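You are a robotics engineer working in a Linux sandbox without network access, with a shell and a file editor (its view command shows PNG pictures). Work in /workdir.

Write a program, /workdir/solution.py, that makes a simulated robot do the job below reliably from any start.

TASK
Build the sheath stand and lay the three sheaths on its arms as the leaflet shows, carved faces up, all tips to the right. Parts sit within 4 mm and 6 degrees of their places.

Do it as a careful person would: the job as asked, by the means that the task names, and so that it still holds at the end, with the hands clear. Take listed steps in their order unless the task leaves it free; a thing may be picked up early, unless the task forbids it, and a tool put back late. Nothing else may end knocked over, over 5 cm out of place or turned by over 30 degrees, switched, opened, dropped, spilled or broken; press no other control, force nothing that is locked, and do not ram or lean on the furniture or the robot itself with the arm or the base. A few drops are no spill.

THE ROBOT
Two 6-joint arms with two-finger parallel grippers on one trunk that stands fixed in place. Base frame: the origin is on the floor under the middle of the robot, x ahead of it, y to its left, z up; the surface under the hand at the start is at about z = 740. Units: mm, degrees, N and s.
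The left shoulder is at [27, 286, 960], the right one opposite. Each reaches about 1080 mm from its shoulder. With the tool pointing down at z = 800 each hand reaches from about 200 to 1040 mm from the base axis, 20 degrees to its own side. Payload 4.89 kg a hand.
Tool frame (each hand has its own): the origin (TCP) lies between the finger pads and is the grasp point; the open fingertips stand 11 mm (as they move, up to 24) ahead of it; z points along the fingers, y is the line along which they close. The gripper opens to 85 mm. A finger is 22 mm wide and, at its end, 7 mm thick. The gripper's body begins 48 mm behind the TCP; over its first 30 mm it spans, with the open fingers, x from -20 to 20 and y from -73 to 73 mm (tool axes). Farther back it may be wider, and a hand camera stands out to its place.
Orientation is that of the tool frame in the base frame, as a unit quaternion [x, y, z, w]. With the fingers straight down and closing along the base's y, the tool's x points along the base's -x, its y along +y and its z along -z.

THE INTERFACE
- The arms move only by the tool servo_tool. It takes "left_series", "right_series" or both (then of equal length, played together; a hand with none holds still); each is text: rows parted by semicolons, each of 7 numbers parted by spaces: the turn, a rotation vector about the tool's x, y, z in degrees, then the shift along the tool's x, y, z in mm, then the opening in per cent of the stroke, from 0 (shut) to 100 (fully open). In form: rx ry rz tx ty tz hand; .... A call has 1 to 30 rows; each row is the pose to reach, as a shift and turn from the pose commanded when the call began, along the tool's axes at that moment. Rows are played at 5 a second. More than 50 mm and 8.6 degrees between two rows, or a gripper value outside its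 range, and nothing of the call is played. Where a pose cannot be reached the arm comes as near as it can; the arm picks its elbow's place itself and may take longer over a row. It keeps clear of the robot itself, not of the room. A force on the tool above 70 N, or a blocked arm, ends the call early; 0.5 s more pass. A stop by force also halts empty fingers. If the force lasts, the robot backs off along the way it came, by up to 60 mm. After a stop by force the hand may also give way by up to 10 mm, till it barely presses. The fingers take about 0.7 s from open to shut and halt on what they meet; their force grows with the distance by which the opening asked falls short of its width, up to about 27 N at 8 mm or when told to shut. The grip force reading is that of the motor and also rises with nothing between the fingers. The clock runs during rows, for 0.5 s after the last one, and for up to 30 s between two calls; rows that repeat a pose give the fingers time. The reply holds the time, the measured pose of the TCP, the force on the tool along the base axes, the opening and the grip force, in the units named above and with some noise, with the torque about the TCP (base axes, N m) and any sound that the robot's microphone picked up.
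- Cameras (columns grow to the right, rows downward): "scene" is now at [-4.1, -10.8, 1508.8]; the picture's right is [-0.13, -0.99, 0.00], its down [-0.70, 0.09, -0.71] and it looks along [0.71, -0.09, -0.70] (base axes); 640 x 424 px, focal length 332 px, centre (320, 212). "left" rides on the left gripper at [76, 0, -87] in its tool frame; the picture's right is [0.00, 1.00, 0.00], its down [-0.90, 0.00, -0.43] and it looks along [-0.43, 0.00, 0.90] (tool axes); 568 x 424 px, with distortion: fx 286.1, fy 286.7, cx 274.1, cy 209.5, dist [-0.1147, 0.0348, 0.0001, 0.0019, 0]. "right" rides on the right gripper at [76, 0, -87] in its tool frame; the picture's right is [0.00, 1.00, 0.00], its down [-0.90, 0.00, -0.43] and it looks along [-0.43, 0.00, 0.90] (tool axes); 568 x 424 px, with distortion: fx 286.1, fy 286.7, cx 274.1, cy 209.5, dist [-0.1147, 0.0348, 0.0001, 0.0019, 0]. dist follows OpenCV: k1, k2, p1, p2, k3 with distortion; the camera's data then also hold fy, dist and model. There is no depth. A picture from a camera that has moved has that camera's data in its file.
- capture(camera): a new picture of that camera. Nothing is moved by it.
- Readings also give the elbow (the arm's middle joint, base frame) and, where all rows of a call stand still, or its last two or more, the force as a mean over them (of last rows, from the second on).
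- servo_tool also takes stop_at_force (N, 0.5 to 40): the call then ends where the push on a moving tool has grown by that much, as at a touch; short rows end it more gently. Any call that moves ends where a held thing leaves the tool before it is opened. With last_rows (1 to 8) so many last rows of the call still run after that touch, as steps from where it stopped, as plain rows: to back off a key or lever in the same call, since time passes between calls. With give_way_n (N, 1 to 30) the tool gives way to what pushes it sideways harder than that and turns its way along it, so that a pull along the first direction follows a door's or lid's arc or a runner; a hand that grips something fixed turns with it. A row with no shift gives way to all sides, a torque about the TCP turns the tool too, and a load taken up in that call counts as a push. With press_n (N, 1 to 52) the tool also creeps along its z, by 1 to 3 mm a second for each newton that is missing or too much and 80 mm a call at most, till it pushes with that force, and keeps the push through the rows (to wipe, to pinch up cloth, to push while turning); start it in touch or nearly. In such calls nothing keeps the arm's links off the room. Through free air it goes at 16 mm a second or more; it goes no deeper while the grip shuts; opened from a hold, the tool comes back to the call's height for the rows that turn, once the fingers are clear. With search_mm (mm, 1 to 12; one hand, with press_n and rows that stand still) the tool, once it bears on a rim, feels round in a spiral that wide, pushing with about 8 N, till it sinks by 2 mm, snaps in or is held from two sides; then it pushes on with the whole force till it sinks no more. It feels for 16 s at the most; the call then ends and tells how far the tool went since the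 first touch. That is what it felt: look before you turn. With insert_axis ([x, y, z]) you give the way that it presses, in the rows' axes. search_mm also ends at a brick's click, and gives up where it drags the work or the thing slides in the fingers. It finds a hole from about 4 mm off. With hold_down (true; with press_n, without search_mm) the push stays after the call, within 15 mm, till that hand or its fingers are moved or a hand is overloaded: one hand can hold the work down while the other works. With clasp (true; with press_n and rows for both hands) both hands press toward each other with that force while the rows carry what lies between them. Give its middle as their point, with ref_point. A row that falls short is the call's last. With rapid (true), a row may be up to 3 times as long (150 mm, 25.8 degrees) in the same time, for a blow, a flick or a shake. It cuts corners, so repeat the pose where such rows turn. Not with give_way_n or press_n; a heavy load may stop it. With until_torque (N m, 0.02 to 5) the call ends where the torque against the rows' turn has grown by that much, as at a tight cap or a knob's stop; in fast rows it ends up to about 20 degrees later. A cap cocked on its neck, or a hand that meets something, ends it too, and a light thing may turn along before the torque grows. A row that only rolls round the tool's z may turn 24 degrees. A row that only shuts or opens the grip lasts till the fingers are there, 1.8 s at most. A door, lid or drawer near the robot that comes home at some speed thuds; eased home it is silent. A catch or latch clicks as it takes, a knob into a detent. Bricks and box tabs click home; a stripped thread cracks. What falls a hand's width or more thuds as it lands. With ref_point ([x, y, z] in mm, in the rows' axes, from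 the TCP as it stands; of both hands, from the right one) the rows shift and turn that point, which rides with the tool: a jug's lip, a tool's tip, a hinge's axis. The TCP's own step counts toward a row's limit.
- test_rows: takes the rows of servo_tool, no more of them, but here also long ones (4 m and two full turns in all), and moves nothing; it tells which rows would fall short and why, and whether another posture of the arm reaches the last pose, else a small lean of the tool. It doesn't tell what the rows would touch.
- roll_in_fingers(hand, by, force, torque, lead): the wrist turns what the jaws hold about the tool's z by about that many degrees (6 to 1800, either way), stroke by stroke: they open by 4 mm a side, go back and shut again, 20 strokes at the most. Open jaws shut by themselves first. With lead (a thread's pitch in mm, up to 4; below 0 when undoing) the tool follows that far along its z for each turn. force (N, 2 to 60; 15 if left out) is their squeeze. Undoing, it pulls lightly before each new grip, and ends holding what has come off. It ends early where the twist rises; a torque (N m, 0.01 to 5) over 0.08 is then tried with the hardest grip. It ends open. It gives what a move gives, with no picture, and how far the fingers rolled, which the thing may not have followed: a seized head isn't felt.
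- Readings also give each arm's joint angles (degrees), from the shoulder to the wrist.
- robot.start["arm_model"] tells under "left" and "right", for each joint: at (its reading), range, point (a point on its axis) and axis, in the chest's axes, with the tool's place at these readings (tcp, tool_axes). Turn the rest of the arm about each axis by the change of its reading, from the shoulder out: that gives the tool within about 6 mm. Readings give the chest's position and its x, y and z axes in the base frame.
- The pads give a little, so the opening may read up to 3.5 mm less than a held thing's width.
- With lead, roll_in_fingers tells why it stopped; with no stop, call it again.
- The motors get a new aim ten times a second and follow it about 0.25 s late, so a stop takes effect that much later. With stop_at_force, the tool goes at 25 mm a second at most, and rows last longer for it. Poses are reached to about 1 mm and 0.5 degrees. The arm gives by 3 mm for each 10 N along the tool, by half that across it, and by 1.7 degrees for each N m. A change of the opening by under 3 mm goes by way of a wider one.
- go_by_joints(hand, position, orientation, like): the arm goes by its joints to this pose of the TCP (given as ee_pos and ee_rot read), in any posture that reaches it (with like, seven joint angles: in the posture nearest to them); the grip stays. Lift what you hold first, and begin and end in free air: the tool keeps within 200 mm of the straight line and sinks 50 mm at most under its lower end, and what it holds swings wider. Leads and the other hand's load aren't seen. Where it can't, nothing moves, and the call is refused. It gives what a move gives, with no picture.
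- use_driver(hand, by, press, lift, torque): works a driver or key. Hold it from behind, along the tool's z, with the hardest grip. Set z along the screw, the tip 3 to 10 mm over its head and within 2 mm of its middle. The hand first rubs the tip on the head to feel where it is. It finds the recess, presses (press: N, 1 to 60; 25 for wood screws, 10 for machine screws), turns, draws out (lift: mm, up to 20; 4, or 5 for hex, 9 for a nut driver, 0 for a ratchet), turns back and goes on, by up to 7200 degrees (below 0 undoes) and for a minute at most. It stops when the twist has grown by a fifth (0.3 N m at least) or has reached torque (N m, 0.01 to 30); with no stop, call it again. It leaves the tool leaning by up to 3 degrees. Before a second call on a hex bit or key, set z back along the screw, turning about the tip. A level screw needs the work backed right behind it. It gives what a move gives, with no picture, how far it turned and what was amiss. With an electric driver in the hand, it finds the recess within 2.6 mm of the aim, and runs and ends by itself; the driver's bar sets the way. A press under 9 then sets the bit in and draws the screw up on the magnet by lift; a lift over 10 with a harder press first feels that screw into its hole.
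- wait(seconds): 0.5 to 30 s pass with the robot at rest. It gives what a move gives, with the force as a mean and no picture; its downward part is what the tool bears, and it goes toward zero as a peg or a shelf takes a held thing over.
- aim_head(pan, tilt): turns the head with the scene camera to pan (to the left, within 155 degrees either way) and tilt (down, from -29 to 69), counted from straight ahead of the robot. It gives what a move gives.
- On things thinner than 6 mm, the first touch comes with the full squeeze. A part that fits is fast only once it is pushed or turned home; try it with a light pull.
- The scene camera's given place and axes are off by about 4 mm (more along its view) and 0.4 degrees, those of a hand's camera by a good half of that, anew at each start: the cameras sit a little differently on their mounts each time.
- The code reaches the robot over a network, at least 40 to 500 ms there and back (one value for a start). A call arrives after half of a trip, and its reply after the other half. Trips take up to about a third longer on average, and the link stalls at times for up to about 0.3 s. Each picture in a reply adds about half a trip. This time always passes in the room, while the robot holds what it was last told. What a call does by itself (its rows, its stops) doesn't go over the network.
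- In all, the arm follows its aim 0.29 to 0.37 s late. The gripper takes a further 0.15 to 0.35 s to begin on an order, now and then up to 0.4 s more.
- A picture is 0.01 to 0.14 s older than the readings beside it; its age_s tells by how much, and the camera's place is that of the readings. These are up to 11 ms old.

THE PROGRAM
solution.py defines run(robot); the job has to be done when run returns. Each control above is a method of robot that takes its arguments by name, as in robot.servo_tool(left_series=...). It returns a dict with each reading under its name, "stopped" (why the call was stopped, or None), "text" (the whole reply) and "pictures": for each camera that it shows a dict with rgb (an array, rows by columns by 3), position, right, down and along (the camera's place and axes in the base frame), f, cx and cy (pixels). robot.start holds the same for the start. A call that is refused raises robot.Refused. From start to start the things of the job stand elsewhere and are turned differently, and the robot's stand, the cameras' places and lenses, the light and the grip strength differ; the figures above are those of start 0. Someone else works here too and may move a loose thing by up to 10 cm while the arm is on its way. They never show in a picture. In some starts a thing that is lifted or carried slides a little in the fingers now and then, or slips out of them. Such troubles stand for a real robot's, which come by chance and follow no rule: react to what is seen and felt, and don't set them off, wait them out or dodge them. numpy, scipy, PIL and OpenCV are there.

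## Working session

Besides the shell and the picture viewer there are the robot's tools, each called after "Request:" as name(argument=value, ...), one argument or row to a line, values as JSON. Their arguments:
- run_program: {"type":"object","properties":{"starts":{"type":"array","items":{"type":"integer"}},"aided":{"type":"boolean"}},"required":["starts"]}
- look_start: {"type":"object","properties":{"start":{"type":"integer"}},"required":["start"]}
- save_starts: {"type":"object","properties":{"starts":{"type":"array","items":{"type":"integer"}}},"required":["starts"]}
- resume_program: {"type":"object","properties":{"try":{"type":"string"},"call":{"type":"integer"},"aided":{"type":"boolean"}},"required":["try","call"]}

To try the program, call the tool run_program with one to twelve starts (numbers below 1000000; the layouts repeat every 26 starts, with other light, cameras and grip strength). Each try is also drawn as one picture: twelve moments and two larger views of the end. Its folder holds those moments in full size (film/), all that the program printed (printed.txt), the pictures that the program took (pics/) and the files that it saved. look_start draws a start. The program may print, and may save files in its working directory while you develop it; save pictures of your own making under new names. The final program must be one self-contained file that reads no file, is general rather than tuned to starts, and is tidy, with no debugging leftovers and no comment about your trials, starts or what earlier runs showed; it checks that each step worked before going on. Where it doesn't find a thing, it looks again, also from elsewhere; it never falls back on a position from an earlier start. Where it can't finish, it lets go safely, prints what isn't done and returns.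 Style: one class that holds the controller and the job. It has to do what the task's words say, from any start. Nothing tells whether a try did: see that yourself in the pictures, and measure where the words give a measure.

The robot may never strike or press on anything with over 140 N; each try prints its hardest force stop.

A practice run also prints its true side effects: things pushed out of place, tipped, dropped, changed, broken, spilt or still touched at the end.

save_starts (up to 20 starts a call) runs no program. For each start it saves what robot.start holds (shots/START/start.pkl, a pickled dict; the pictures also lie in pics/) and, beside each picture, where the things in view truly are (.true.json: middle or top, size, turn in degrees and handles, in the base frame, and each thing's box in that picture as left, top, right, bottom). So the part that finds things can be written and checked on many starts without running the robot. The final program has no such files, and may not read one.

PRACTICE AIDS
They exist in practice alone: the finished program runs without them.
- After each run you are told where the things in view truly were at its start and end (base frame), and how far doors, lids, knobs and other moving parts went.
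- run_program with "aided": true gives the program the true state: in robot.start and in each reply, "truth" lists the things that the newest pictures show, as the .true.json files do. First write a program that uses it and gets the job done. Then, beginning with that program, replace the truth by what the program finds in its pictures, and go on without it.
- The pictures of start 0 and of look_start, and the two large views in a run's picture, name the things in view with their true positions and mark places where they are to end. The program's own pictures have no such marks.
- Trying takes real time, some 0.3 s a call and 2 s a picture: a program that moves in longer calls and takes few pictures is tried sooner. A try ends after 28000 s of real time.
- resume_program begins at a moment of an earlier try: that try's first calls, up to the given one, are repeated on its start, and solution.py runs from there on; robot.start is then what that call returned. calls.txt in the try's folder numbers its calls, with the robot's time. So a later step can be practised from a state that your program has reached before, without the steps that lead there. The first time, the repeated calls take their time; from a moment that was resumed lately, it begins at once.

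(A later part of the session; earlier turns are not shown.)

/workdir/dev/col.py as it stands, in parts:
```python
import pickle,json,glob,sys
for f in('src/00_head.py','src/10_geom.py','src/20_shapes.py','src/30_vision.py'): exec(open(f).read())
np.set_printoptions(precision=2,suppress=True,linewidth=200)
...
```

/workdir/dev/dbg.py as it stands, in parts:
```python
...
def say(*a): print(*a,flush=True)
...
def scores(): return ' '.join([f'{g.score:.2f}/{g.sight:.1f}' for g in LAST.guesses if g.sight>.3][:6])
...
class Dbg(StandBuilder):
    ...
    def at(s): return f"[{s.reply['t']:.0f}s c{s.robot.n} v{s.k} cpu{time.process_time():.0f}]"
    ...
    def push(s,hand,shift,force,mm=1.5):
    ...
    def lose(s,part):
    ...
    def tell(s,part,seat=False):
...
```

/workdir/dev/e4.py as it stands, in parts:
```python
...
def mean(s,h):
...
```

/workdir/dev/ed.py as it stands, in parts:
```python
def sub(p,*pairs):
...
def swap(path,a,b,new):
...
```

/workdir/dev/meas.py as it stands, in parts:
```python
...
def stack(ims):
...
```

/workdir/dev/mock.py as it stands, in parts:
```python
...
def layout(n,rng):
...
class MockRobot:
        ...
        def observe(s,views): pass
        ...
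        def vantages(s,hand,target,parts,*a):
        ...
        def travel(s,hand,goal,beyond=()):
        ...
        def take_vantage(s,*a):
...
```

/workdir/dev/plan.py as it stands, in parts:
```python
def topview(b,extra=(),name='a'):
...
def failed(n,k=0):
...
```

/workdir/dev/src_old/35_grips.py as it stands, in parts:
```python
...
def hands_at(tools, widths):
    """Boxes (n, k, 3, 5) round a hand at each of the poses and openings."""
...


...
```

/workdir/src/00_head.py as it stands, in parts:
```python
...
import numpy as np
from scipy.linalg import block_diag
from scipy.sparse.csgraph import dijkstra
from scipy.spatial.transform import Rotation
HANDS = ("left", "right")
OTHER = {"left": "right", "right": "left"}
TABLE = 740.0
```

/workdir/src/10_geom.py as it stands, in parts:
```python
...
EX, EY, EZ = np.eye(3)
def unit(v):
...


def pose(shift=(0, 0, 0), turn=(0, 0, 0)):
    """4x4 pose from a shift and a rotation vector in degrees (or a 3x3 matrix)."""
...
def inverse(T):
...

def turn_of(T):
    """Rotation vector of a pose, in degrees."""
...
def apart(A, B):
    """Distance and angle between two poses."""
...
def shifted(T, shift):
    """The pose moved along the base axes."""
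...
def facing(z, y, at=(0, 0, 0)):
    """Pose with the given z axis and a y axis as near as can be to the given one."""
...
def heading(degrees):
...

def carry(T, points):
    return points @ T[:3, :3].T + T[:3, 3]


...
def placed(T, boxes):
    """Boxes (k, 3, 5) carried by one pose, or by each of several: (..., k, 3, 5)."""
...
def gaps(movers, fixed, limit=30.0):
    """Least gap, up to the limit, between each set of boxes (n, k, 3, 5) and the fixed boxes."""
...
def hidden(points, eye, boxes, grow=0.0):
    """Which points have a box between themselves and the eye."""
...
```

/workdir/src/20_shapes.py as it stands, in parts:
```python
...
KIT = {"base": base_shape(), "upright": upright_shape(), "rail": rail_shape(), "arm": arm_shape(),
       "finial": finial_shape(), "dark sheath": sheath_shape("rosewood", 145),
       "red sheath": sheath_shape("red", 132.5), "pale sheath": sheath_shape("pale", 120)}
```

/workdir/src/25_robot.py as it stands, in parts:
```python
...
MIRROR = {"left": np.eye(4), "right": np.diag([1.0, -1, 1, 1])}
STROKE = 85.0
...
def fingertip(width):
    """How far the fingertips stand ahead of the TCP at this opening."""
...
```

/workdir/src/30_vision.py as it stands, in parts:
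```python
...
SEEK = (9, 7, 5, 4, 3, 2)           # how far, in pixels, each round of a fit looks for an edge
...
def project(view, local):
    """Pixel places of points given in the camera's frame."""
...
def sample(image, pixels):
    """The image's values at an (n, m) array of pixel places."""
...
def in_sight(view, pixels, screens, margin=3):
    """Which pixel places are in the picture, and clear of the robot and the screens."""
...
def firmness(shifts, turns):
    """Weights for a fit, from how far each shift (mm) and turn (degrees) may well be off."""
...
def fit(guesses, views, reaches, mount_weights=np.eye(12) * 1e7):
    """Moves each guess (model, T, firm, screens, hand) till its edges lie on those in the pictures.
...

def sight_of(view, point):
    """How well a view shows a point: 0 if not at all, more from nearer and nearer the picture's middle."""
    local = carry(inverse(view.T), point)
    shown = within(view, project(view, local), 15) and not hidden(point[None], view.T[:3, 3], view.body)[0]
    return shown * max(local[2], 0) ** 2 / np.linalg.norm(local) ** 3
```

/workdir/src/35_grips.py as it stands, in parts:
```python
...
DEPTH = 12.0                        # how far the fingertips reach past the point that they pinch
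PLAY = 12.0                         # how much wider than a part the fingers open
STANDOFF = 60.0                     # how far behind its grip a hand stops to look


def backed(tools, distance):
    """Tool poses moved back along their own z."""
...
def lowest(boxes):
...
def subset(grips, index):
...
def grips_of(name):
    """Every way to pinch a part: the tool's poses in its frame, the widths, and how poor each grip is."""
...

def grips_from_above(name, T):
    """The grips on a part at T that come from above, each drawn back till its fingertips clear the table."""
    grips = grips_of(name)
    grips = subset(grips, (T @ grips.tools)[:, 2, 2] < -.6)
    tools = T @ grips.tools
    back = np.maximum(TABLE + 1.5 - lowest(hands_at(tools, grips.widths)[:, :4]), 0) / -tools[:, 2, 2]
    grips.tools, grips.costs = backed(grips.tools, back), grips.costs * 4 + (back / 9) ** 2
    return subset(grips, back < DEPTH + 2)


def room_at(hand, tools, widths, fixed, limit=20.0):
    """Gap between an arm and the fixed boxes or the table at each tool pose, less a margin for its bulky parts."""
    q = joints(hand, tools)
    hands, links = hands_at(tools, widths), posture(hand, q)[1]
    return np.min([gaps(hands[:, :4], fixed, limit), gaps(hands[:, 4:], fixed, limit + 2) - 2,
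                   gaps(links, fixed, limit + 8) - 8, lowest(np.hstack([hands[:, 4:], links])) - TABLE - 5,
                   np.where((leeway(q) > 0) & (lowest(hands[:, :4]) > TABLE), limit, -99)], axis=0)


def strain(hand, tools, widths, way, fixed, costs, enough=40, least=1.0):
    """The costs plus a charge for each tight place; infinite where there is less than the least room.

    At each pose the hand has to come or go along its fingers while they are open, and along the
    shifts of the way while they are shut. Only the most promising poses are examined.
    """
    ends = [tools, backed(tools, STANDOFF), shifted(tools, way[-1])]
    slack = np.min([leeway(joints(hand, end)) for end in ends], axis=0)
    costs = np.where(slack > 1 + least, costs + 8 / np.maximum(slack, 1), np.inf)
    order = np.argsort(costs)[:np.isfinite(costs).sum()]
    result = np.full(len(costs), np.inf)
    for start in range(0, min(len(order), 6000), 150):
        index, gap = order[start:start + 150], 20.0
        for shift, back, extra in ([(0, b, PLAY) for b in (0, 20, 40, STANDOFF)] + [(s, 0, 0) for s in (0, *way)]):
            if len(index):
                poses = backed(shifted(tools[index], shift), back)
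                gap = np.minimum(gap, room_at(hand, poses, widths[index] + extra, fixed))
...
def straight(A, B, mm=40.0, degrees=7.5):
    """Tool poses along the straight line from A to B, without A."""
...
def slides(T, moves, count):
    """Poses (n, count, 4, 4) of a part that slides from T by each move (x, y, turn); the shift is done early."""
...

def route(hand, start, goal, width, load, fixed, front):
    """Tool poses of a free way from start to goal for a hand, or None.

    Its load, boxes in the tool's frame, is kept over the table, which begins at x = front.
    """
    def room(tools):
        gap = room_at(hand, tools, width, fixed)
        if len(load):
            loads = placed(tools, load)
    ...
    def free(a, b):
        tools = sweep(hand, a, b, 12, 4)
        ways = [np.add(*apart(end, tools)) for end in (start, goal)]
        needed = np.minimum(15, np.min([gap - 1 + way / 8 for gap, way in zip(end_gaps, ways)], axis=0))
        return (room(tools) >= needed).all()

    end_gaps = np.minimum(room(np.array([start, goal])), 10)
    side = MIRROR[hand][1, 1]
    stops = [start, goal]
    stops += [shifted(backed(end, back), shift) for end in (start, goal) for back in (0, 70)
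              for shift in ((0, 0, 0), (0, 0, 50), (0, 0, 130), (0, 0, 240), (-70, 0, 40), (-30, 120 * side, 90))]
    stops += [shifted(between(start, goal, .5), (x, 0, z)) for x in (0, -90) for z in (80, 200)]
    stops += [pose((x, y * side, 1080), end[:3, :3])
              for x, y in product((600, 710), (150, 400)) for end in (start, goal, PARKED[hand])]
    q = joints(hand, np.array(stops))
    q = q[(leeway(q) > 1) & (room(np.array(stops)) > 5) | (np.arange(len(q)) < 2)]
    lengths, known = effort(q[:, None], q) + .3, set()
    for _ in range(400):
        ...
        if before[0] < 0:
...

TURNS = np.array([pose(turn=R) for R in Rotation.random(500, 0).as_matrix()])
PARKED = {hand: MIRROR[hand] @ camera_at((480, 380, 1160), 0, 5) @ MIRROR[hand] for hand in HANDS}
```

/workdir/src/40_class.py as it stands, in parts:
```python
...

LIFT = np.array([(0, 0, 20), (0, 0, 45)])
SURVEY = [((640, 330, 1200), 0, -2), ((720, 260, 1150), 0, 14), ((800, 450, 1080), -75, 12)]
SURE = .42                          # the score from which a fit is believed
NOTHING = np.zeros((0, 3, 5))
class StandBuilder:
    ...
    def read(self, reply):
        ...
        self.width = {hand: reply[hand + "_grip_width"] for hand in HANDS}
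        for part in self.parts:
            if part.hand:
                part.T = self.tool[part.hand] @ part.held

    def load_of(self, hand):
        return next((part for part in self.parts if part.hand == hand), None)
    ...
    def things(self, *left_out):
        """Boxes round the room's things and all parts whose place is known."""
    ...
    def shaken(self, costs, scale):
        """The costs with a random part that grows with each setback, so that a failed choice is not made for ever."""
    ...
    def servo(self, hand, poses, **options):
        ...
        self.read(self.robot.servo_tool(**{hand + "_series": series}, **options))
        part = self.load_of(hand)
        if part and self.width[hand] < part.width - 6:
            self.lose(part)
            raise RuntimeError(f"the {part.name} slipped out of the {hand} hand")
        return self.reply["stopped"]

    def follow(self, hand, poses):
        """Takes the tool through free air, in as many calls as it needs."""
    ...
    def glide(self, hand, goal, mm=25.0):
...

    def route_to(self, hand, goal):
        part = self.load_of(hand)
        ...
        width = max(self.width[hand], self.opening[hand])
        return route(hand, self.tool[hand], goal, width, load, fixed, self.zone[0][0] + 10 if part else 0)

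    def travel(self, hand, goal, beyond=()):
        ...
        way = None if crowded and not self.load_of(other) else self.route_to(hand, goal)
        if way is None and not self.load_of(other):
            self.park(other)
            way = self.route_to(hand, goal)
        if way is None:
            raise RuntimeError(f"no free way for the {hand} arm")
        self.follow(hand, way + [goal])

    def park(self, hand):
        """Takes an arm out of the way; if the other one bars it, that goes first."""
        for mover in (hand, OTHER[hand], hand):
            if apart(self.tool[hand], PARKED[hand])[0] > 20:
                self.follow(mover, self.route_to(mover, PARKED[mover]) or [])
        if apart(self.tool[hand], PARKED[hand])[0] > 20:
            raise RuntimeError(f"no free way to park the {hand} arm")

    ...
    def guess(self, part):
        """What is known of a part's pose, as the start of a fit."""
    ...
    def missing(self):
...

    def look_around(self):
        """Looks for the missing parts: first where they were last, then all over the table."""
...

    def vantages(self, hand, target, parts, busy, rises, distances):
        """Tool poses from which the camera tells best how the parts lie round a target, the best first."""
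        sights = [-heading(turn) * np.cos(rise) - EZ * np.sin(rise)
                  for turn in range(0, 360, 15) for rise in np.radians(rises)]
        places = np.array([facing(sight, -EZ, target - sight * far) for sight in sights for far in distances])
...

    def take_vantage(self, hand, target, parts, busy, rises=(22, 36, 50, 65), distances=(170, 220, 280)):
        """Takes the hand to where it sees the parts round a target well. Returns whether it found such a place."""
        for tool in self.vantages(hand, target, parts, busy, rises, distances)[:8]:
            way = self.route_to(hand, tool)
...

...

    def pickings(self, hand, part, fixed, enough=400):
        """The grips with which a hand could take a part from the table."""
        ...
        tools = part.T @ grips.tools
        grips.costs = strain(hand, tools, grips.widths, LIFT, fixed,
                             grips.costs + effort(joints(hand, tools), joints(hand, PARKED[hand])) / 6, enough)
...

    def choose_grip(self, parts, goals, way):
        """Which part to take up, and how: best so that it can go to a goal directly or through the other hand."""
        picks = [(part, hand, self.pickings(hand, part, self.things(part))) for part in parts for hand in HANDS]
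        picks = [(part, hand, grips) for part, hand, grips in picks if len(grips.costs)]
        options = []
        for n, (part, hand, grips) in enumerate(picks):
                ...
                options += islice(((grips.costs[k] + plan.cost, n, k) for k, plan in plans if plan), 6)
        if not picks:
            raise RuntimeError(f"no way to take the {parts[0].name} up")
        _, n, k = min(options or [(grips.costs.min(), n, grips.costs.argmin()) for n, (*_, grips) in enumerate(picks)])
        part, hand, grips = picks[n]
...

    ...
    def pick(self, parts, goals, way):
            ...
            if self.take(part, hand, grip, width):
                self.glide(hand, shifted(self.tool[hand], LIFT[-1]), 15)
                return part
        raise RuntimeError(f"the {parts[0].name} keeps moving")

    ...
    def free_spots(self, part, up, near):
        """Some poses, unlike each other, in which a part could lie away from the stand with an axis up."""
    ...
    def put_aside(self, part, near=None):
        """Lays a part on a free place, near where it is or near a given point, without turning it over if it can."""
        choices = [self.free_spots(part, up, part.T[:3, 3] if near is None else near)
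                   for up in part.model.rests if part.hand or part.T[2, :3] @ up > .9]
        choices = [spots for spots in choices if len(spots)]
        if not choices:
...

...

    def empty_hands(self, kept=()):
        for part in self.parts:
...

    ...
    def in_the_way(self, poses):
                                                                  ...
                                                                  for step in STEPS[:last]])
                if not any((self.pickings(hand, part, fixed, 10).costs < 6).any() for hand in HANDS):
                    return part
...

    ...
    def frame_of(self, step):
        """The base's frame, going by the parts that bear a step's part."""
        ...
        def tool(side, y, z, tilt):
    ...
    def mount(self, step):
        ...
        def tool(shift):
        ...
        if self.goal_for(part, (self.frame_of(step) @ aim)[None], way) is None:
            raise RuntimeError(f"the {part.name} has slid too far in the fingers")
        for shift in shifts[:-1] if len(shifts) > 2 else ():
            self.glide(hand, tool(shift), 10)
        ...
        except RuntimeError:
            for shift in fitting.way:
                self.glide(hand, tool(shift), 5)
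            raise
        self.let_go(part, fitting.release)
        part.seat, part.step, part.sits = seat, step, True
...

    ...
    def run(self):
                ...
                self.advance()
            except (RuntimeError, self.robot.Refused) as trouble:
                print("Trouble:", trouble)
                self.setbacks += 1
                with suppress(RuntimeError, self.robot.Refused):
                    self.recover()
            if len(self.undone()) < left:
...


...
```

```bash
cd /workdir; cat dev/dbg.py dev/snap.py dev/mock.py dev/runmock.py dev/sum.py dev/ed.py dev/load.py dev/plan.py dev/logs.py
```

```text
import pickle,time,traceback
def say(*a): print(*a,flush=True)
np.set_printoptions(precision=2,suppress=True,linewidth=250)
_fit=fit
LAST=Record(guesses=[])
def fit(guesses,*a,**k):
    r=_fit(guesses,*a,**k);LAST.guesses=guesses;return r
_refit=refit
def refit(*a):
    g=_refit(*a);LAST.best=g.score;return g
_carved=carved
def carved(*a):
    r=_carved(*a);say('     carved',r);return r
def scores(): return ' '.join([f'{g.score:.2f}/{g.sight:.1f}' for g in LAST.guesses if g.sight>.3][:6])
class Tap:
    def __init__(s,robot): s.r=robot;s.start=robot.start;s.Refused=robot.Refused;s.n=0;s.last=None
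    def __getattr__(s,name):
        def call(**k):
            s.n+=1;r=getattr(s.r,name)(**k)
            if name=='capture': s.last=r
            return r
        return call
class Dbg(StandBuilder):
    def __init__(s,robot):
        s.truth=[];s.k=0;super().__init__(Tap(robot))
    def at(s): return f"[{s.reply['t']:.0f}s c{s.robot.n} v{s.k} cpu{time.process_time():.0f}]"
    def view(s,hand):
        v=super().view(hand);r=s.robot.last;s.truth=r.get('truth') or [];s.k+=1
        pickle.dump(dict(picture=r['pictures'][hand],hand=hand,truth=r.get('truth'),t=s.reply['t'],snap=snapshot(s),call=s.robot.n),open('log.pkl','ab'))
        return v
    def advance(s):
        pickle.dump(dict(call=s.robot.n,snap=snapshot(s),v=s.k),open('marks.pkl','ab'))
        try: super().advance()
        except (RuntimeError,s.robot.Refused) as e:
            say('!!!',s.at(),e,[f.name for f in traceback.extract_tb(e.__traceback__)][1:],scores());raise
    def survey(s):
        super().survey();say('survey',s.at(),'missing',[p.name for p in s.missing()],'mounts',*[np.r_[M[:3,3],turn_of(M)] for M in s.mounts.values()],'leaflet',s.room[0][:,3])
    def mount(s,step):
        say('MOUNT',step.name,step.seat[:3,3],s.at());super().mount(step)
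    def set_down(s,part,goals):
        say('SET DOWN',part.name,s.at());super().set_down(part,goals)
        if part.T is not None: say('   down at',part.T[:3,3],turn_of(part.T),scores());s.tell(part)
    def slide_base(s,plan):
        say('SLIDE',plan.move,plan.hand,s.at());super().slide_base(plan)
        if s.base.T is not None: say('   slid to',s.base.T[:3,3],turn_of(s.base.T),'wanted',plan.poses[-1][:3,3],turn_of(plan.poses[-1]),scores());s.tell(s.base)
    def rock_in(s,part,step,aim):
        super().rock_in(part,step,aim);D=inverse(s.frame_of(step)@step.seat)@part.T;say('     rocked',D[:3,3],s.reply['stopped'] and 'STOP')
    def close_on(s,hand,part,place,grip,width):
        say('  close',hand,part.name,s.at(),'grip',grip[:3,3],grip[:3,2],grip[:3,1],scores());s.tell(part)
        super().close_on(hand,part,place,grip,width);say('     width',s.width[hand],'want',round(width,1),'F',s.reply[hand+'_contact_force'])
    def push(s,hand,shift,force,mm=1.5):
        a=s.tool[hand];r=super().push(hand,shift,force,mm)
        if r or np.linalg.norm(shift)<26: say('     push',round(np.linalg.norm(shift),1),'went',round(apart(a,s.tool[hand])[0],1),'STOP' if r else '','F',s.reply[hand+'_contact_force'])
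        return r
    def check_hold(s,part,views):
        a=part.held;r=super().check_hold(part,views);say('     hold',r,f'{LAST.best:.2f}','moved',(inverse(a)@part.held)[:3,3],turn_of(inverse(a)@part.held));return r
    def align(s,part,step):
        super().align(part,step);D=inverse(s.frame_of(step)@step.seat)@part.T
        say('   align',s.at(),scores(),'part',D[:3,3],turn_of(D));s.tell(part)
    def inspect(s,steps,views):
        super().inspect(steps,views);say('   inspect',s.at(),scores())
        for st in steps:
            p=s.sitter(st)
            if p: say('     ',p.name,p.sits,getattr(p,'miss',np.zeros(0)).ravel(),turn_of(inverse(s.base.T@p.seat)@p.T));s.tell(p,True)
    def lose(s,part):
        say('   LOST',part.name,s.at(),scores());super().lose(part)
    def tell(s,part,seat=False):
        near=[t for t in s.truth if part.name.split()[0] in t['name'].split() and np.linalg.norm(part.T[:3,3]-t['centre'])<25]
        for t in sorted(near,key=lambda t:np.linalg.norm(part.T[:3,3]-t['centre']))[:1]:
            extra=[]
            for b in s.truth:
                if seat and b['name']=='stand base': extra=['true off seat',carry(inverse(pose(b['centre'],EZ*b['yaw'])),np.array(t['centre'],float))-part.seat[:3,3],'dyaw',t['yaw']-b['yaw']]
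            say('        truth-mine',t['centre']-part.T[:3,3],'tilt',t['tilt'],*extra)
def records(path):
    L=[]
    with open(path,'rb') as h:
        while True:
            try: L.append(pickle.load(h))
            except EOFError: return L
def restore(robot,run,call):
    import glob
    d=sorted(glob.glob(f'/workdir/runs/{run}*'))[-1]
    m=[m for m in records(d+'/marks.pkl') if m['call']==call][-1];e=records(d+'/log.pkl')[0]
    if 'left_ee_pos' not in robot.start: robot.start=robot.wait(seconds=.5)
    b=apply_snapshot(Dbg(robot),m['snap']);b.read(robot.start);b.robot.n=call
    b.lens=make_view(e['picture'],e['hand'],np.eye(4),None,b.tool,b.arm('left'))
    return b
def run(robot): Dbg(robot).run()
def snapshot(b):
    import copy
    d={k:v for k,v in vars(b).items() if k in ('mounts','mount_weights','table_hue','room','zone','site','reserved','ready','reviewed','opening','tool','width','setbacks')}
    d['parts']=[{k:(([i for i,s in enumerate(STEPS) if s is v] or [None])[0] if k=='step' else v) for k,v in vars(p).items() if k!='model'} for p in b.parts]
    return copy.deepcopy(d)
def apply_snapshot(b,d):
    import copy
    d=copy.deepcopy(d)
    for p,e in zip(b.parts,d.pop('parts')):
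        vars(p).update(e);p.step=None if e['step'] is None else STEPS[e['step']]
    vars(b).update(d)
    return b
"""Kinematic stand-in for the robot, with perception replaced by the true state."""
def layout(n,rng):
    T={}
    for f in glob.glob(f'/workdir/shots/{n%26}/pics/*.true.json'):
        for t in json.load(open(f))['things']: T[(t['name'],tuple(t['centre']))]=t
    out=[]
    for t in T.values():
        name=t['name'].replace('stand ','').replace('finished ','').replace('brass ','')
        if name not in KIT: continue
        if name=='upright': P=lying(KIT[name],EX*rng.choice([-1,1]),t['centre'],90-t['yaw'])
        else: P=pose(t['centre'],EZ*t['yaw']);P[2,3]=TABLE-KIT[name].corners[:,2].min()
        out.append([name,P])
    if n>=100:
        done=[]
        for e in sorted(out,key=lambda e:-KIT[e[0]].half.prod()):
            for k in range(3000):
                far=(35 if e[0] in('base','upright') or 'sheath' in e[0] else 60)*(1+k/300)
                spin=rng.uniform(-180,180) if e[0] in('rail','finial') or rng.random()<(.5 if e[0]=='base' else .2) and e[0]!='upright' else rng.uniform(-15,15)+180*(e[0]!='base')*rng.integers(2)
                P=shifted(e[1],rng.uniform(-far,far,3)*(1,1,0));P[:3,:3]=pose(turn=EZ*spin)[:3,:3]@P[:3,:3]
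                B=placed(P,KIT[e[0]].boxes);C=corners_of(B).reshape(-1,3)
                if C[:,0].min()>585 and C[:,0].max()<1120 and -660<C[:,1].min() and C[:,1].max()<660 and (not done or gaps(B[None],np.concatenate(done))[0]>14): break
            e[1]=P;done.append(B)
    base=[P for nm,P in out if nm=='base'][0].copy();base[1,3]=np.clip(base[1,3]*.5+rng.uniform(-30,30)*(n>=100),-70,70)
    C=corners_of(np.concatenate([placed(P,KIT[nm].boxes) for nm,P in out])).reshape(-1,3);base[1,3]=np.clip(base[1,3],C[:,1].max()-640,C[:,1].min()+640)
    B=np.concatenate([placed(P,KIT[nm].boxes) for nm,P in out]);C=corners_of(B).reshape(-1,3)
    near=C[np.abs(C[:,1]-base[1,3])<225]
    return out,pose((max(near[:,0].max()+18,1040,C[:,0].min()+440),base[1,3],TABLE))
class MockRobot:
    class Refused(Exception): pass
    def __init__(s,n):
        d=pickle.load(open(f'/workdir/shots/{n%26}/start.pkl','rb'));s.pic=d['pictures']['left']
        s.T={h:pose(d[h+'_ee_pos'],Rotation.from_quat(d[h+'_ee_rot']).as_matrix()) for h in HANDS};s.w=dict.fromkeys(HANDS,85.);s.t=0;s.calls=0;s.pics=0
        s.start=s.reply();s.ctl=None;s.trace=[]
    def reply(s):
        r=dict(t=round(s.t,1),stopped=None,text='')
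        for h in HANDS: r.update({h+'_ee_pos':s.T[h][:3,3].copy(),h+'_ee_rot':Rotation.from_matrix(s.T[h][:3,:3]).as_quat(),h+'_grip_width':s.w[h],h+'_contact_force':[0,0,0],h+'_wrist_torque':[0,0,0]})
        return r
    def wait(s,seconds): s.t+=seconds;return s.reply()
    def servo_tool(s,**kw):
        s.calls+=1
        for h in HANDS:
            if h+'_series' not in kw: continue
            rows=np.array([r.split() for r in kw[h+'_series'].split(';')],float);assert len(rows)<=30
            P=[s.T[h]]+[s.T[h]@pose(r[3:6],r[:3]) for r in rows]
            for a,b in zip(P,P[1:]):
                far,turn=apart(a,b);assert far<=50 and turn<=8.6,(far,turn)
                assert leeway(joints(h,b))>-1,joints(h,b)
            s.T[h]=P[-1];w=rows[-1,6]*.85
            if w==0 and s.w[h]>0 and s.ctl.load_of(h) is None: s.w[h]=s.closing
            elif w>0: s.w[h]=w
        s.t+=len(rows)*.2+.8
        return s.reply()
def mocked(cls):
    class M(cls):
        def __init__(s,robot,n):
            super().__init__(robot);robot.ctl=s;s.n=n;s.notes=[];s.rng=np.random.default_rng(n);s.slid=0;s.fails=[]
            c=robot.pic;s.lens=Record(rgb=c['rgb'],fx=c['f'],fy=c['fy'],cx=c['cx'],cy=c['cy'],dist=c['dist'])
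        def view(s,hand): s.robot.pics+=1;return None
        global carved
        def carved(*a): return None
        def observe(s,views): pass
        global best_lying
        def best_lying(guess,view): return guess.T
        def check_hold(s,part,views):
            if s.n>=100 and s.rng.random()<.06 and s.slid<4 and part.T[2,3]>770 and gaps(placed(part.T,part.model.boxes)[None],s.things(part))[0]>2:
                k=min(1,part.model.half.max()/40);s.slid+=1
                part.held=pose((s.rng.uniform(-12,12)*k,0,s.rng.uniform(-2,5)*k),EY*s.rng.uniform(-18,18))@part.held;part.T=s.tool[part.hand]@part.held;s.notes.append('~')
            return 1
        def align(s,part,step): s.robot.pics+=2;s.check_hold(part,None)
        def vantages(s,hand,target,parts,*a):
            t=super().vantages(hand,target,[],*a);return t[s.rng.permutation(min(len(t),40))]
        def travel(s,hand,goal,beyond=()):
            part=s.load_of(hand)
            if part and s.n>=100 and s.rng.random()<.03:
                at=between(s.tool[hand],goal,s.rng.random())[:3,3];part.hand=None
                for k in range(999):
                    up=part.model.rests[s.rng.integers(len(part.model.rests))];P=lying(part.model,up,at+s.rng.normal(0,30+k/3,3),s.rng.uniform(0,360))
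                    if gaps(placed(P,part.model.boxes)[None],s.things(part))[0]>6 and P[0,3]>s.zone[0][0]+20: break
                part.T=P;s.notes.append(f'[DROP {P[0,3]:.0f},{P[1,3]:.0f} up{up.astype(int)}]');raise RuntimeError('slip')
            super().travel(hand,goal,beyond)
        def shed(s,part):
            super().shed(part);s.notes.append('[SHED]');part.T=lying(part.model,part.model.rests[0],part.last,0)
        def advance(s):
            snap=snapshot(s)
            try: super().advance()
            except RuntimeError as e:
                if str(e)!='slip': s.notes.append(f'\n   !!{e} {[f.name for f in traceback.extract_tb(e.__traceback__)][2:]}\n   ');s.fails.append(snap)
                raise
        def inspect(s,steps,views):
            for st in steps: p=s.sitter(st);p.sits=True;p.T=s.base.T@p.seat
        def close_on(s,hand,part,place,grip,width):
            s.notes.append(('>' if part.hand else ' '+part.name[:3]+':')+hand[0]+(f"{inverse(grip)[:3,:3].T[:,2]@[0,0,0]+(grip@[0,0,12,1])[0]:.0f}" if 'sheath' in part.name else ''))
            s.robot.closing=width-1;return super().close_on(hand,part,place,grip,width)
        def set_down(s,part,goals):
            super().set_down(part,goals);s.notes.append(f'(down {part.T[0,3]:.0f},{part.T[1,3]:.0f}'+(f',{turn_of(part.T)[2]:.0f})' if part is s.base else ')'))
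        def slide_base(s,plan):
            super().slide_base(plan);s.notes.append(f'(slid {s.base.T[0,3]:.0f},{s.base.T[1,3]:.0f},{turn_of(s.base.T)[2]:.0f} by {plan.move[2]:.0f} tilt {np.degrees(np.arccos(-plan.grip[2,2])):.0f})')
        def take_vantage(s,*a):
            r=super().take_vantage(*a)
            if not r: s.notes.append('[NOVIEW]')
            return r
        def survey(s):
            s.overview()
            L,leaflet=layout(s.n,np.random.default_rng(s.n))
            for name,P in L: [p for p in s.parts if p.name==name and p.T is None][0].T=P
            s.room = np.array([box((-8, 8), (-218, 218), (0, 305), leaflet @ pose(turn=EY * 27))])
            s.furnish(leaflet)
    return M
exec(open('/workdir/dev/load.py').read());exec(open('/workdir/dev/mock.py').read());exec(open('/workdir/dev/snap.py').read())
import traceback,io,contextlib
for n in map(int,sys.argv[1:]):
    r=MockRobot(n);b=mocked(StandBuilder)(r,n);t=time.process_time()
    try:
        with contextlib.redirect_stdout(io.StringIO()): b.run()
    except Exception: traceback.print_exc()
    if b.fails: pickle.dump(b.fails,open(f'/tmp/fail{n}.pkl','wb'))
    print(f'== {n}:','FAILED' if b.undone() else 'ok',f'sim {r.t:.0f} cpu {time.process_time()-t:.0f}',''.join(b.notes)[:1500],flush=True)
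"""python3 dev/sum.py RUN : troubles and true end errors of each start of a run"""
import sys,glob,re
for d in sorted(glob.glob(f'/workdir/runs/{sys.argv[1]}_*'),key=lambda d:int(d.split('start')[1])):
    t=open(d+'/printed.txt').read();L=t.splitlines()
    tries=[len(re.findall(r'push [12]\d\.\d went \d\.\d STOP',s)) for s in t.split('MOUNT ')[1:] if s.split()[0] in('arm','upright','finial')]
    print('==',d.split('/')[-1],L[-1][:80],'| retries',''.join(str(k) if k<10 else f'({k})' for k in tries),'rocks',t.count('rocked'))
    for l in L:
        if re.match(r'(!!!|   LOST|Traceback|\w*Error)',l) or re.match(r' +hold False| +carved (False|None)',l) or re.match(r'      [a-z ]+ False',l): print('    ',l[:int(sys.argv[2]) if len(sys.argv)>2 else 170])
        m=re.match(r' +hold True (\S+) moved \[(.*?)\] \[(.*?)\]',l)
        if m and (max(abs(float(x)) for x in m[2].split())>4 or max(abs(float(x)) for x in m[3].split())>5): print('    ',l.strip())
def sub(p,*pairs):
    p='/workdir/'+p;s=open(p).read()
    for a,b in pairs:
        assert s.count(a)==1,(a,s.count(a))
        s=s.replace(a,b)
    open(p,'w').write(s)
def swap(path,a,b,new):
    s=open('/workdir/'+path).read();i=s.index(a);j=s.index(b,i);open('/workdir/'+path,'w').write(s[:i]+new+s[j:])
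C='src/40_class.py'
import os;os.environ['OPENBLAS_NUM_THREADS']='1'
import glob,pickle,json,sys,time
for f in sorted(glob.glob('/workdir/src/*.py')): exec(compile(open(f).read(),f,'exec'))
np.set_printoptions(precision=2,suppress=True,linewidth=200)
def topview(b,extra=(),name='a'):
    im=np.full((760,1500,3),255,'u1')
    def dr(B,col):
        for C in corners_of(np.array(B)):
            P=np.stack([750-C[:,1],1230-C[:,0]],1);cv2.polylines(im,[cv2.convexHull(P.astype(np.int32))],True,col,1)
    dr(b.room,(0,0,0))
    if len(b.reserved): dr(b.reserved,(200,200,200))
    for p in b.parts:
        if p.T is not None: dr(placed(p.T,p.model.boxes),(0,0,200) if p.hand else (160,80,0))
    for h in HANDS: dr(b.arm(h),(0,160,0))
    for B in extra: dr(B,(200,0,200))
    cv2.imwrite(f'/workdir/v/{name}.png',im);return im
def failed(n,k=0):
    r=MockRobot(n);b=mocked(StandBuilder)(r,n);apply_snapshot(b,pickle.load(open(f'/tmp/fail{n}.pkl','rb'))[k]);r.T=dict(b.tool);r.w=dict(b.width);b.n=0;return b
exec(open('/workdir/dev/load.py').read());exec(open('/workdir/dev/snap.py').read())
def load(run,name='log'):
    f=sorted(glob.glob(f'/workdir/runs/{run}*/{name}.pkl'))[-1];L=[]
    with open(f,'rb') as h:
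        while True:
            try: x=pickle.load(h)
            except EOFError: break
            L+=x if isinstance(x,list) else [x]
    return L
def V(e,mount=None):
    s=e['snap'];h=e['hand']
    return make_view(e['picture'],h,s['mounts'][h] if mount is None else mount,s['table_hue'][h],s['tool'],np.concatenate([limbs(k,s['tool'][k][None],s['width'][k])[0] for k in HANDS]))
class Fake:
    def __init__(s,snap):
        s.start={}
        for h in HANDS: s.start.update({h+'_ee_pos':snap['tool'][h][:3,3],h+'_ee_rot':Rotation.from_matrix(snap['tool'][h][:3,:3]).as_quat(),h+'_grip_width':snap['width'][h],h+'_contact_force':[0,0,0]})
def state(e): return apply_snapshot(StandBuilder(Fake(e['snap'])),e['snap'])
def draw(v,items,scale=2,gain=1.2,crop=None):
    im=cv2.resize(np.clip(v.rgb[:,:,::-1]*gain,0,255).astype('u1'),None,fx=scale,fy=scale,interpolation=cv2.INTER_CUBIC)
    for model,T,screens in items:
        i=edges_seen(model,T,v.T[:3,3],np.concatenate([screens,v.body]))[0]
        if not len(i): continue
        for p in (project(v,carry(inverse(v.T)@T,model.points[i]))+.5)*scale-.5:
            if np.abs(p).max()<9999: cv2.circle(im,(int(round(p[0])),int(round(p[1]))),0 if scale<2 else 1,(0,255,0),-1)
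    return im
def show(b,v,**k): return draw(v,[(p.model,p.T,b.things(p)) for p in b.parts if p.T is not None],**k)
def sheet(ims,n,name='a'):
    ims=list(ims)
    while len(ims)%n: ims.append(ims[0]*0)
    cv2.imwrite(f'/workdir/v/{name}.png',np.vstack([np.hstack(ims[i:i+n]) for i in range(0,len(ims),n)]))
def lines(v,segs,at,half=55,scale=9,gain=1.1):
    im=cv2.resize(np.clip((v.rgb[:,:,::-1]/255.)**.6*255*gain,0,255).astype('u1'),None,fx=scale,fy=scale,interpolation=cv2.INTER_CUBIC)
    for T,a,b in segs:
        Q=carry(inverse(v.T)@T,np.linspace(a,b,8))
        if Q[:,2].min()<10: continue
        P=(project(v,Q)+.5)*scale-.5
        cv2.polylines(im,[np.round(P*8).astype(np.int32)],False,(0,255,0),1,cv2.LINE_AA,3)
    c=np.clip(project(v,carry(inverse(v.T),at)),half,np.array([568,424])-half).astype(int)
    return im[(c[1]-half)*scale:(c[1]+half)*scale,(c[0]-half)*scale:(c[0]+half)*scale]
def segs_of(v,model,T,screens):
    i=edges_seen(model,T,v.T[:3,3],np.concatenate([screens,v.body]))[0]
    return [(T,model.points[k]-model.along[k]*.6,model.points[k]+model.along[k]*.6) for k in i]
```

```bash
cd /workdir; cp -r src /tmp/src_0212; cat > /tmp/e.py <<'EOF'
exec(open('/workdir/dev/ed.py').read())
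G='src/35_grips.py';Vv='src/30_vision.py'
sub('src/00_head.py',("from scipy.linalg import block_diag\n","from scipy import ndimage\nfrom scipy.linalg import block_diag\n"))
swap(G,'def grips_from_above','def room_at','''def grips_from_above(name, T):
    """The grips on a part at T that come from above, drawn back till the fingertips clear the table or the base."""
    grips = grips_of(name)
    tools, levels = T @ grips.tools, TABLE + np.array([[0], [2 * KIT["base"].half[2]]])
    steep, tips = -tools[:, 2, 2], lowest(hands_at(tools, grips.widths)[:, :4])
    back = np.maximum(levels + 1.5 - tips, 0) / np.maximum(steep, .01)
    usable = (back < DEPTH + 2) & (steep > [[.6], [.25]])
    grips, back = subset(grips, np.nonzero(usable)[1]), back[usable]
    grips.tools, grips.costs = backed(grips.tools, back), grips.costs * 4 + (back / 9) ** 2
    return grips


def way_out(part, fixed):
    """Shifts by which a lying part comes free: straight up, or else low, out from under what is above it."""
    def squeeze(way):
        shifts = np.concatenate([np.linspace(a, b, 4) for a, b in zip([0 * EZ, *way], way)])
        room = gaps(placed(np.array([shifted(part.T, shift) for shift in shifts]), part.model.boxes), fixed, 4)
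        return max(room[0] - room.min(), 2)

    turns = sorted(range(0, 360, 30), key=lambda turn: abs(turn - 180))
    return min([LIFT] + [np.outer((0, 35, 70, 70), heading(turn)) + np.outer((4, 4, 4, 45), EZ) for turn in turns],
               key=squeeze)


def pokes(part, way):
    """Tool poses that have the shut fingertips just behind a lying part, for a push along a level direction."""
    points = carry(part.T, part.model.points)
    points = points[np.abs((points - part.T[:3, 3]) @ np.cross(EZ, way)) < 8]
    behind = points[points @ way < (points @ way).min() + 12]
    tools = backed(TURNS[TURNS[:, 2, 2] < -.4], fingertip(0))
    tools[:, 2, 3] += max(behind[:, 2].min(), TABLE) + 2.5 - lowest(hands_at(tools, 0)[:, :4])
    return shifted(tools, (behind.mean(0) - way * 26) * (1, 1, 0))


''')
sub(G,('''STANDOFF = 60.0                     # how far behind its grip a hand stops to look
''','''STANDOFF = 60.0                     # how far behind its grip a hand stops to look
LIFT = np.array([(0, 0, 20), (0, 0, 45)])
'''),
('def route(hand, start, goal, width, load, fixed, front):','def route(hand, start, goal, width, load, fixed, front, margin):'),
('needed = np.minimum(15, np.min(','needed = np.minimum(margin, np.min('),
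('''              for shift in ((0, 0, 0), (0, 0, 50), (0, 0, 130), (0, 0, 240), (-70, 0, 40), (-30, 120 * side, 90))]
''','''              for shift in ((0, 0, 0), (0, 0, 50), (0, 0, 130), (0, 0, 240), (-70, 0, 40), (-30, 120 * side, 90))]
    stops += [shifted(end, heading(turn) * 80) for end in (start, goal) for turn in range(0, 360, 45) if margin < 15]
'''),
('''TURNS = np.array([pose(turn=R) for R in Rotation.random(500, 0).as_matrix()])
''',''))
sub('src/10_geom.py',('''def carry(T, points):''','''TURNS = np.array([pose(turn=R) for R in Rotation.random(500, 0).as_matrix()])


def carry(T, points):'''))
sub(Vv,('''def sight_of(view, point):''','''def unexplained(views, stuff, middle, screens, alike):
    """Points of the largest lump of a material round a place that the known things of that material do not explain."""
    cell = 4.0
    grid = np.stack(np.meshgrid(*(np.arange(-240, 241, cell),) * 2, np.arange(3, 270, cell), indexing="ij"), -1)
    grid = (grid + (*middle[:2], TABLE)).reshape(len(grid), -1, 3)
    votes = []
    for view in views:
        pixels = project(view, carry(inverse(view.T), grid))
        votes.append(in_sight(view, pixels, alike, 5) * np.where(sample(view.stuff[stuff], pixels) > .35, 1, -1))
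    lump = (np.array(votes) > 0).sum(0) > 1
    votes = np.array([vote[lump] * ~hidden(grid[lump], view.T[:3, 3], screens, 1) for vote, view in zip(votes, views)])
    lump[lump] = (votes.sum(0) > 1) & (votes.min(0) >= 0)
    labels = ndimage.label(ndimage.binary_dilation(lump.reshape(len(grid), len(grid), -1), iterations=3))[0]
    labels = labels.reshape(lump.shape)[lump]
    return grid[lump][labels == np.bincount(labels, minlength=1).argmax()]


def find_fallen(model, views, screens, lump):
    """Guesses for a part that may lie in any way, on or against other things, round a lump of points."""
    middle, long = lump.mean(0), np.eye(3)[model.half.argmax()]
    axis = np.linalg.eigh(np.cov(lump.T))[1][:, -1]
    ends = np.percentile((lump - middle) @ axis, (1, 99))
    spare = abs(model.half.max() - (ends[1] - ends[0]) / 2)
    turns = TURNS[:40] if model.half.max() < 20 else [
        facing(axis * end, EZ + EX / 99) @ pose(turn=EZ * roll) @ inverse(facing(long, np.roll(long, 1)))
        for end in (1, -1) for roll in range(0, 360, 45)]
    starts = [shifted(T, middle + axis * (ends.mean() + shift)) @ pose((long - 1) * model.balance)
              for T in turns for shift in np.linspace(-spare, spare, 2 + int(spare / 7))]
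    guesses = [Record(model=model, T=T, firm=firmness(10, 20), screens=screens, hand=None) for T in starts]
    for k in range(0, len(guesses), 50):
        fit(guesses[k:k + 50], views, (9, 9, *SEEK))
    return [guess for guess in guesses if guess.sight > .3
            and gaps(placed(guess.T, model.boxes)[None], screens)[0] > -4 < lowest(placed(guess.T, model.boxes)).min() - TABLE]


def sight_of(view, point):'''))
sub(C,('''LIFT = np.array([(0, 0, 20), (0, 0, 45)])
''',''),
('''        part = self.load_of(hand)
        if part and self.width[hand] < part.width - 6:
            self.lose(part)
            raise RuntimeError(f"the {part.name} slipped out of the {hand} hand")
''','''        for part in self.parts:
            if part.hand and self.width[part.hand] < part.width - 6:
                self.lose(part)
                raise RuntimeError(f"the {part.name} slipped out of the fingers")
'''),
('def route_to(self, hand, goal):','def route_to(self, hand, goal, margin=15):'),
('self.zone[0][0] + 10 if part else 0)','self.zone[0][0] + 10 if part else 0, margin)'),
('''        if way is None and not self.load_of(other):
            self.park(other)
            way = self.route_to(hand, goal)
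        if way is None:
''','''        if way is None and not self.load_of(other):
            self.park(other)
            way = self.route_to(hand, goal)
        way = way or self.route_to(hand, goal, 5)
        if way is None:
'''),
('''        for mover in (hand, OTHER[hand], hand):
            if apart(self.tool[hand], PARKED[hand])[0] > 20:
                self.follow(mover, self.route_to(mover, PARKED[mover]) or [])
''','''        for margin, mover in product((15, 5), (hand, OTHER[hand], hand)):
            if apart(self.tool[hand], PARKED[hand])[0] > 20:
                self.follow(mover, self.route_to(mover, PARKED[mover], margin) or [])
'''))
swap(C,'    def look_around','    def vantages','''    def glance(self, place, rises, turns=range(0, 360, 15)):
        """A picture of a place on the table from some side, as a list; it is empty if no free hand gets there."""
        for hand in sorted(HANDS, key=lambda hand: -(place + heading(np.mean(turns)) * 200) @ MIRROR[hand][1, :3]):
            if not self.load_of(hand):
                self.opening[hand] = STROKE
                self.park(OTHER[hand])
                if self.take_vantage(hand, place, [], NOTHING, rises, (260, 320), turns):
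                    return [self.view(hand)]
        return []

    def look_for(self, part):
        """Looks from four sides at where a part was last: it may have fallen on or against something."""
        place, part.last = np.array([*part.last[:2], TABLE + 20]), None
        views = [view for turn, rises in ((110, (45, 55)), (180, (40, 50)), (180, (78, 88)), (250, (45, 55)))
                 for view in self.glance(place, rises, range(turn - 30, turn + 31, 15))]
        self.observe(views)
        if len(views) < 2 or part is self.base:
            return
        alike = self.things(part, *(other for other in self.parts if other.model.stuff != part.model.stuff))
        lump = unexplained(views, part.model.stuff, place, self.things(part), alike)
        guesses = find_fallen(part.model, views, self.things(part), lump) if len(lump) > 12 else []
        best, flat = max(guesses, key=lambda guess: guess.score, default=Record(score=0)), Record(score=SURE - .06)
        if part.T is not None:
            flat = self.guess(part)
            fit([flat], views, (3, 2, 2))
        if best.score > flat.score + .06:
            part.T = best.T

    def look_around(self):
        """Looks for the missing parts: first where they were last, then all over the table."""
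        for part in self.missing():
            if part.T is None and part.last is not None:
                self.look_for(part)
        views = []
        for x, y in product((860, 680, 1030), (0, 220, -220, 440, -440, 620, -620)):
            if self.missing():
                views += self.glance(np.array([x, y, TABLE]), (55, 70))
                self.observe(views[-3:])
        if self.missing():
            raise RuntimeError(f"the {self.missing()[0].name} was not found")

''')
sub(C,('def vantages(self, hand, target, parts, busy, rises, distances):','def vantages(self, hand, target, parts, busy, rises, distances, turns):'),
('for turn in range(0, 360, 15) for rise in np.radians(rises)]','for turn in turns for rise in np.radians(rises)]'),
('distances=(170, 220, 280)):','distances=(170, 220, 280),\n                     turns=range(0, 360, 15)):'),
('self.vantages(hand, target, parts, busy, rises, distances)[:8]','self.vantages(hand, target, parts, busy, rises, distances, turns)[:8]'),
('def pickings(self, hand, part, fixed, enough=400):','def pickings(self, hand, part, fixed, way=LIFT, enough=400):'),
('grips.costs = strain(hand, tools, grips.widths, LIFT, fixed,','grips.costs = strain(hand, tools, grips.widths, way, fixed,'),
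('self.pickings(hand, part, fixed, 10)','self.pickings(hand, part, fixed, enough=10)'),
('''        picks = [(part, hand, self.pickings(hand, part, self.things(part))) for part in parts for hand in HANDS]
        picks = [(part, hand, grips) for part, hand, grips in picks if len(grips.costs)]
''','''        picks = [(part, hand, self.pickings(hand, part, self.things(part), way_out(part, self.things(part))))
                 for part in parts for hand in HANDS]
        picks = [(part, hand, grips) for part, hand, grips in picks if len(grips.costs)]
        if not picks:
            self.nudge(parts[0])
            raise RuntimeError(f"the {parts[0].name} could not be taken up where it lay")
'''),
('''        if not picks:
            raise RuntimeError(f"no way to take the {parts[0].name} up")
''',''),
('''                self.glide(hand, shifted(self.tool[hand], LIFT[-1]), 15)
                return part
''','''                start = self.tool[hand]
                stops = [shifted(start, shift) for shift in way_out(part, self.things(part))]
                self.follow(hand, [T for A, B in zip([start, *stops], stops) for T in straight(A, B, 15)] + stops[-1:])
                return part
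'''),
('''        choices = [self.free_spots(part, up, part.T[:3, 3] if near is None else near)
                   for up in part.model.rests if part.hand or part.T[2, :3] @ up > .9]
''','''        rests = part.model.rests if part.hand else [max(part.model.rests, key=part.T[2, :3].dot)]
        choices = [self.free_spots(part, up, part.T[:3, 3] if near is None else near) for up in rests]
'''),
('''    def empty_hands(self, kept=()):''','''    def nudge(self, part):
        """Pushes a part that cannot be gripped toward a freer place, with the shut fingertips."""
        fixed, own = self.things(part), placed(part.T, part.model.boxes)
        moves = np.array([heading(turn) * far for turn in range(0, 360, 15) for far in (40, 80, 120)])
        poses = slides(part.T, moves, 16)[:, :7]
        room = gaps(placed(poses, part.model.boxes).reshape(-1, 1, 3, 5), fixed, 40).reshape(len(moves), 7, -1)
        costs = np.linalg.norm((poses[:, -1, :2, 3] - (790, 0)) / (6, 20), axis=1) - room[:, -1].mean(1)
        costs[(room.min((1, 2)) < min(room[0, 0].min(), 4) - 2) | (poses[:, -1, 0, 3] < self.zone[0][0] + 60)] = np.inf
        for move in moves[np.argsort(self.shaken(costs, 3))[:np.isfinite(costs).sum()]]:
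            tools, way = pokes(part, unit(move)), np.linspace(0, move + unit(move) * 14, 5)[1:]
            clear = np.min([gaps(hands_at(backed(tools, back), 0), own) for back in (0, 20, 40)], axis=0) > 3
            for hand in sorted(HANDS, key=lambda hand: -part.T[1, 3] * MIRROR[hand][1, 1]):
                efforts = strain(hand, tools, np.zeros(len(tools)), way, fixed, np.where(clear, tools[:, 2, 2], np.inf))
                if np.isfinite(efforts.min()):
                    tool, self.opening[hand] = tools[efforts.argmin()], 0
                    self.travel(hand, backed(tool, STANDOFF), [tool, shifted(tool, move)])
                    if not self.push(hand, (tool - self.tool[hand])[:3, 3], 5, 5):
                        self.push(hand, way[-1], 5, 5)
                        part.T = shifted(part.T, move)
                        self.glide(hand, tool)
                    self.glide(hand, backed(tool, STANDOFF))
                    return self.lose(part)

    def empty_hands(self, kept=()):'''),
('''            raise RuntimeError(f"the {part.name} has slid too far in the fingers")
''','''            return
'''),
('''            for shift in fitting.way:
                self.glide(hand, tool(shift), 5)
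            raise
''','''            if part.T is None:
                part.T, part.seat, part.step, part.sits = self.frame_of(step) @ seat, seat, step, False
            for shift in fitting.way if part.hand else ():
                self.glide(hand, tool(shift), 5)
            raise
'''),
('except (RuntimeError, self.robot.Refused) as trouble:','except Exception as trouble:'),
('''                with suppress(RuntimeError, self.robot.Refused):
                    self.recover()''','''                with suppress(Exception):
                    self.recover()'''),
('''            with suppress(RuntimeError, self.robot.Refused):
                self.empty_hands()''','''            with suppress(Exception):
                self.empty_hands()'''))
sub('dev/dbg.py',('''        except (RuntimeError,s.robot.Refused) as e:
            say('!!!',s.at(),e,[f.name for f in traceback.extract_tb(e.__traceback__)][1:],scores());raise
''','''        except (RuntimeError,s.robot.Refused) as e:
            say('!!!',s.at(),e,[f.name for f in traceback.extract_tb(e.__traceback__)][1:],scores());raise
        except Exception: say(traceback.format_exc());raise
    def recover(s):
        try: super().recover()
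        except RuntimeError as e: say('!!! in recover',s.at(),e,[f.name for f in traceback.extract_tb(e.__traceback__)][1:]);raise
        except Exception: say(traceback.format_exc());raise
    def look_for(s,part):
        say('   LOOK FOR',part.name,part.last,s.at());super().look_for(part)
        say('   FOUND',s.at(),None if part.T is None else (part.T[:3,3],part.T[2,:3]),scores())
        if part.T is not None: s.tell(part)
    def nudge(s,part):
        say('   NUDGE',part.name,part.T[:3,3],s.at());super().nudge(part);say('   NUDGED',part.T is None,part.last)
'''),
('_carved=carved\n','''_ff=find_fallen
def find_fallen(model,views,screens,lump):
    r=_ff(model,views,screens,lump);b=sorted(r,key=lambda g:-g.score)[:1];say('   FALLEN lump',len(lump),lump.mean(0),[(round(g.score,2),g.T[:3,3],g.T[2,:3]) for g in b]);return r
_carved=carved
'''))
sub('dev/mock.py',('''        def advance(s):''','''        def nudge(s,part):
            a=part.T;super().nudge(part)
            if part.T is None: part.T=pose(part.last,a[:3,:3])
            s.notes.append(f'[NUDGE {a[:2,3].round()}>{part.T[:2,3].round()}]')
        def advance(s):'''),
('''s.fails.append(snap)
                raise
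''','''s.fails.append(snap)
                raise
            except Exception: s.notes.append(traceback.format_exc());raise
'''))
sub('dev/sum.py',("(!!!|   LOST|","(!!!|   LOST|   FOUND|   FALLEN|   NUDGE|DROP|"))
EOF
python3 /tmp/e.py && (python3 dev/runmock.py 103 107 & python3 dev/runmock.py 109 110; wait)
```

```text
== 103: FAILED sim 267 cpu 82  upr:l(down 824,453)[NUDGE [1014.  354.]>[993. 431.]]
   !!the rail could not be taken up where it lay ['prepare_site', 'put_aside', 'set_down', 'set_down', 'fetch', 'pick', 'choose_grip']
    arm:l(down 674,28)[NUDGE [1058.   24.]>[1058.   24.]]
   !!the finial could not be taken up where it lay ['prepare_site', 'put_aside', 'set_down', 'set_down', 'fetch', 'pick', 'choose_grip']
   [NUDGE [1058.   24.]>[1058.   24.]]
   !!the finial could not be taken up where it lay ['prepare_site', 'put_aside', 'set_down', 'set_down', 'fetch', 'pick', 'choose_grip']
   [NUDGE [1058.   24.]>[1058.   24.]]
   !!the finial could not be taken up where it lay ['prepare_site', 'put_aside', 'set_down', 'set_down', 'fetch', 'pick', 'choose_grip']
   [NUDGE [1058.   24.]>[1058.   24.]]
   !!the finial could not be taken up where it lay ['prepare_site', 'put_aside', 'set_down', 'set_down', 'fetch', 'pick', 'choose_grip']
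   [NUDGE [1058.   24.]>[1058.   24.]]
   !!the finial could not be taken up where it lay ['prepare_site', 'put_aside', 'set_down', 'set_down', 'fetch', 'pick', 'choose_grip']
   [NUDGE [1058.   24.]>[1058.   24.]]
   !!the finial could not be taken up where it lay ['prepare_site', 'put_aside', 'set_down', 'set_down', 'fetch', 'pick', 'choose_grip']
   [NUDGE [1058.   24.]>[1058.   24.]]
   !!the finial could not be taken up where it lay ['prepare_site', 'put_aside', 'set_down', 'set_down', 'fetch', 'pick', 'choose_grip']
   [NUDGE [1058.   24.]>[1058.   24.]]
   !!the finial could
== 109: ok sim 624 cpu 94  upr:l>r>l upr:l>r rai:l>r arm:l arm:l arm:l arm:l arm:l arm:r fin:l fin:l dar:r-23>l30 red:r-22>l40 pal:r-23[DROP 729,-196 up[ 0  0 -1]] pal:r-22>l40
== 107: ok sim 741 cpu 104  arm:r(down 654,-81) fin:l(down 729,169) bas:l(slid 920,80,-100 by -2 tilt 20) upr:r>l upr:l>r rai:l>r arm:l arm:r arm:l arm:r arm:l arm:l>r fin:l~ fin:l dar:r-22>l30[DROP 725,21 up[ 0  0 -1]] dar:r-22>l30~>r-50>l10 red:r-24>l20 pal:r-23>l30
== 110: ok sim 834 cpu 150  arm:l(down 662,375) arm:l(down 737,275) arm:r(down 687,-250) arm:l(down 662,225) arm:r(down 662,-300) red:l-14(down 712,550) bas:l(slid 800,20,-80 by -170 tilt 20) upr:l>r upr:l>r rai:l arm:l[DROP 672,185 up[0 0 1]] arm:l arm:r arm:l arm:l arm:l arm:r>l fin:l fin:l dar:r-23>l40>r-30 red:l-26>r20~>l-50>r10 pal:r2~>l-40
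```

```bash
cd /workdir; cat > t.py <<'EOF'
exec(open('dev/logs.py').read());exec(open('dev/mock.py').read());exec(open('dev/plan.py').read())
b=failed(103,2);topview(b);print(b.base.T[:3,3],turn_of(b.base.T),b.zone,b.site[:3,3],turn_of(b.site))
import glob
far=[]
for n in range(26):
    L,leaf=layout(n,np.random.default_rng(0))
    far+= [(round(P[0,3]),round(P[1,3]),nm,n) for nm,P in L if P[0,3]>985]
print(sorted(far)[::-1])
EOF
python3 t.py
```

```text
[916.21  88.03 754.  ] [  0.     0.   155.52] ((np.float64(623.9304102640301), np.float64(-472.046347444764)), (np.float64(1088.9304102640301), np.float64(567.953652555236))) [890. 100. 754.] [ -0.  -0. -90.]
[(1107, 405, 'finial', 6), (1093, 303, 'finial', 1), (1056, 412, 'rail', 25), (1048, 325, 'finial', 8), (1032, 182, 'finial', 4), (1012, -93, 'finial', 4), (1009, 402, 'finial', 7), (1009, 50, 'finial', 25), (1006, 106, 'base', 6), (1004, 466, 'finial', 5), (1004, 246, 'finial', 2), (1001, 182, 'finial', 25), (999, 359, 'finial', 5), (992, 280, 'finial', 20), (989, 118, 'finial', 19), (988, -81, 'base', 1)]
```

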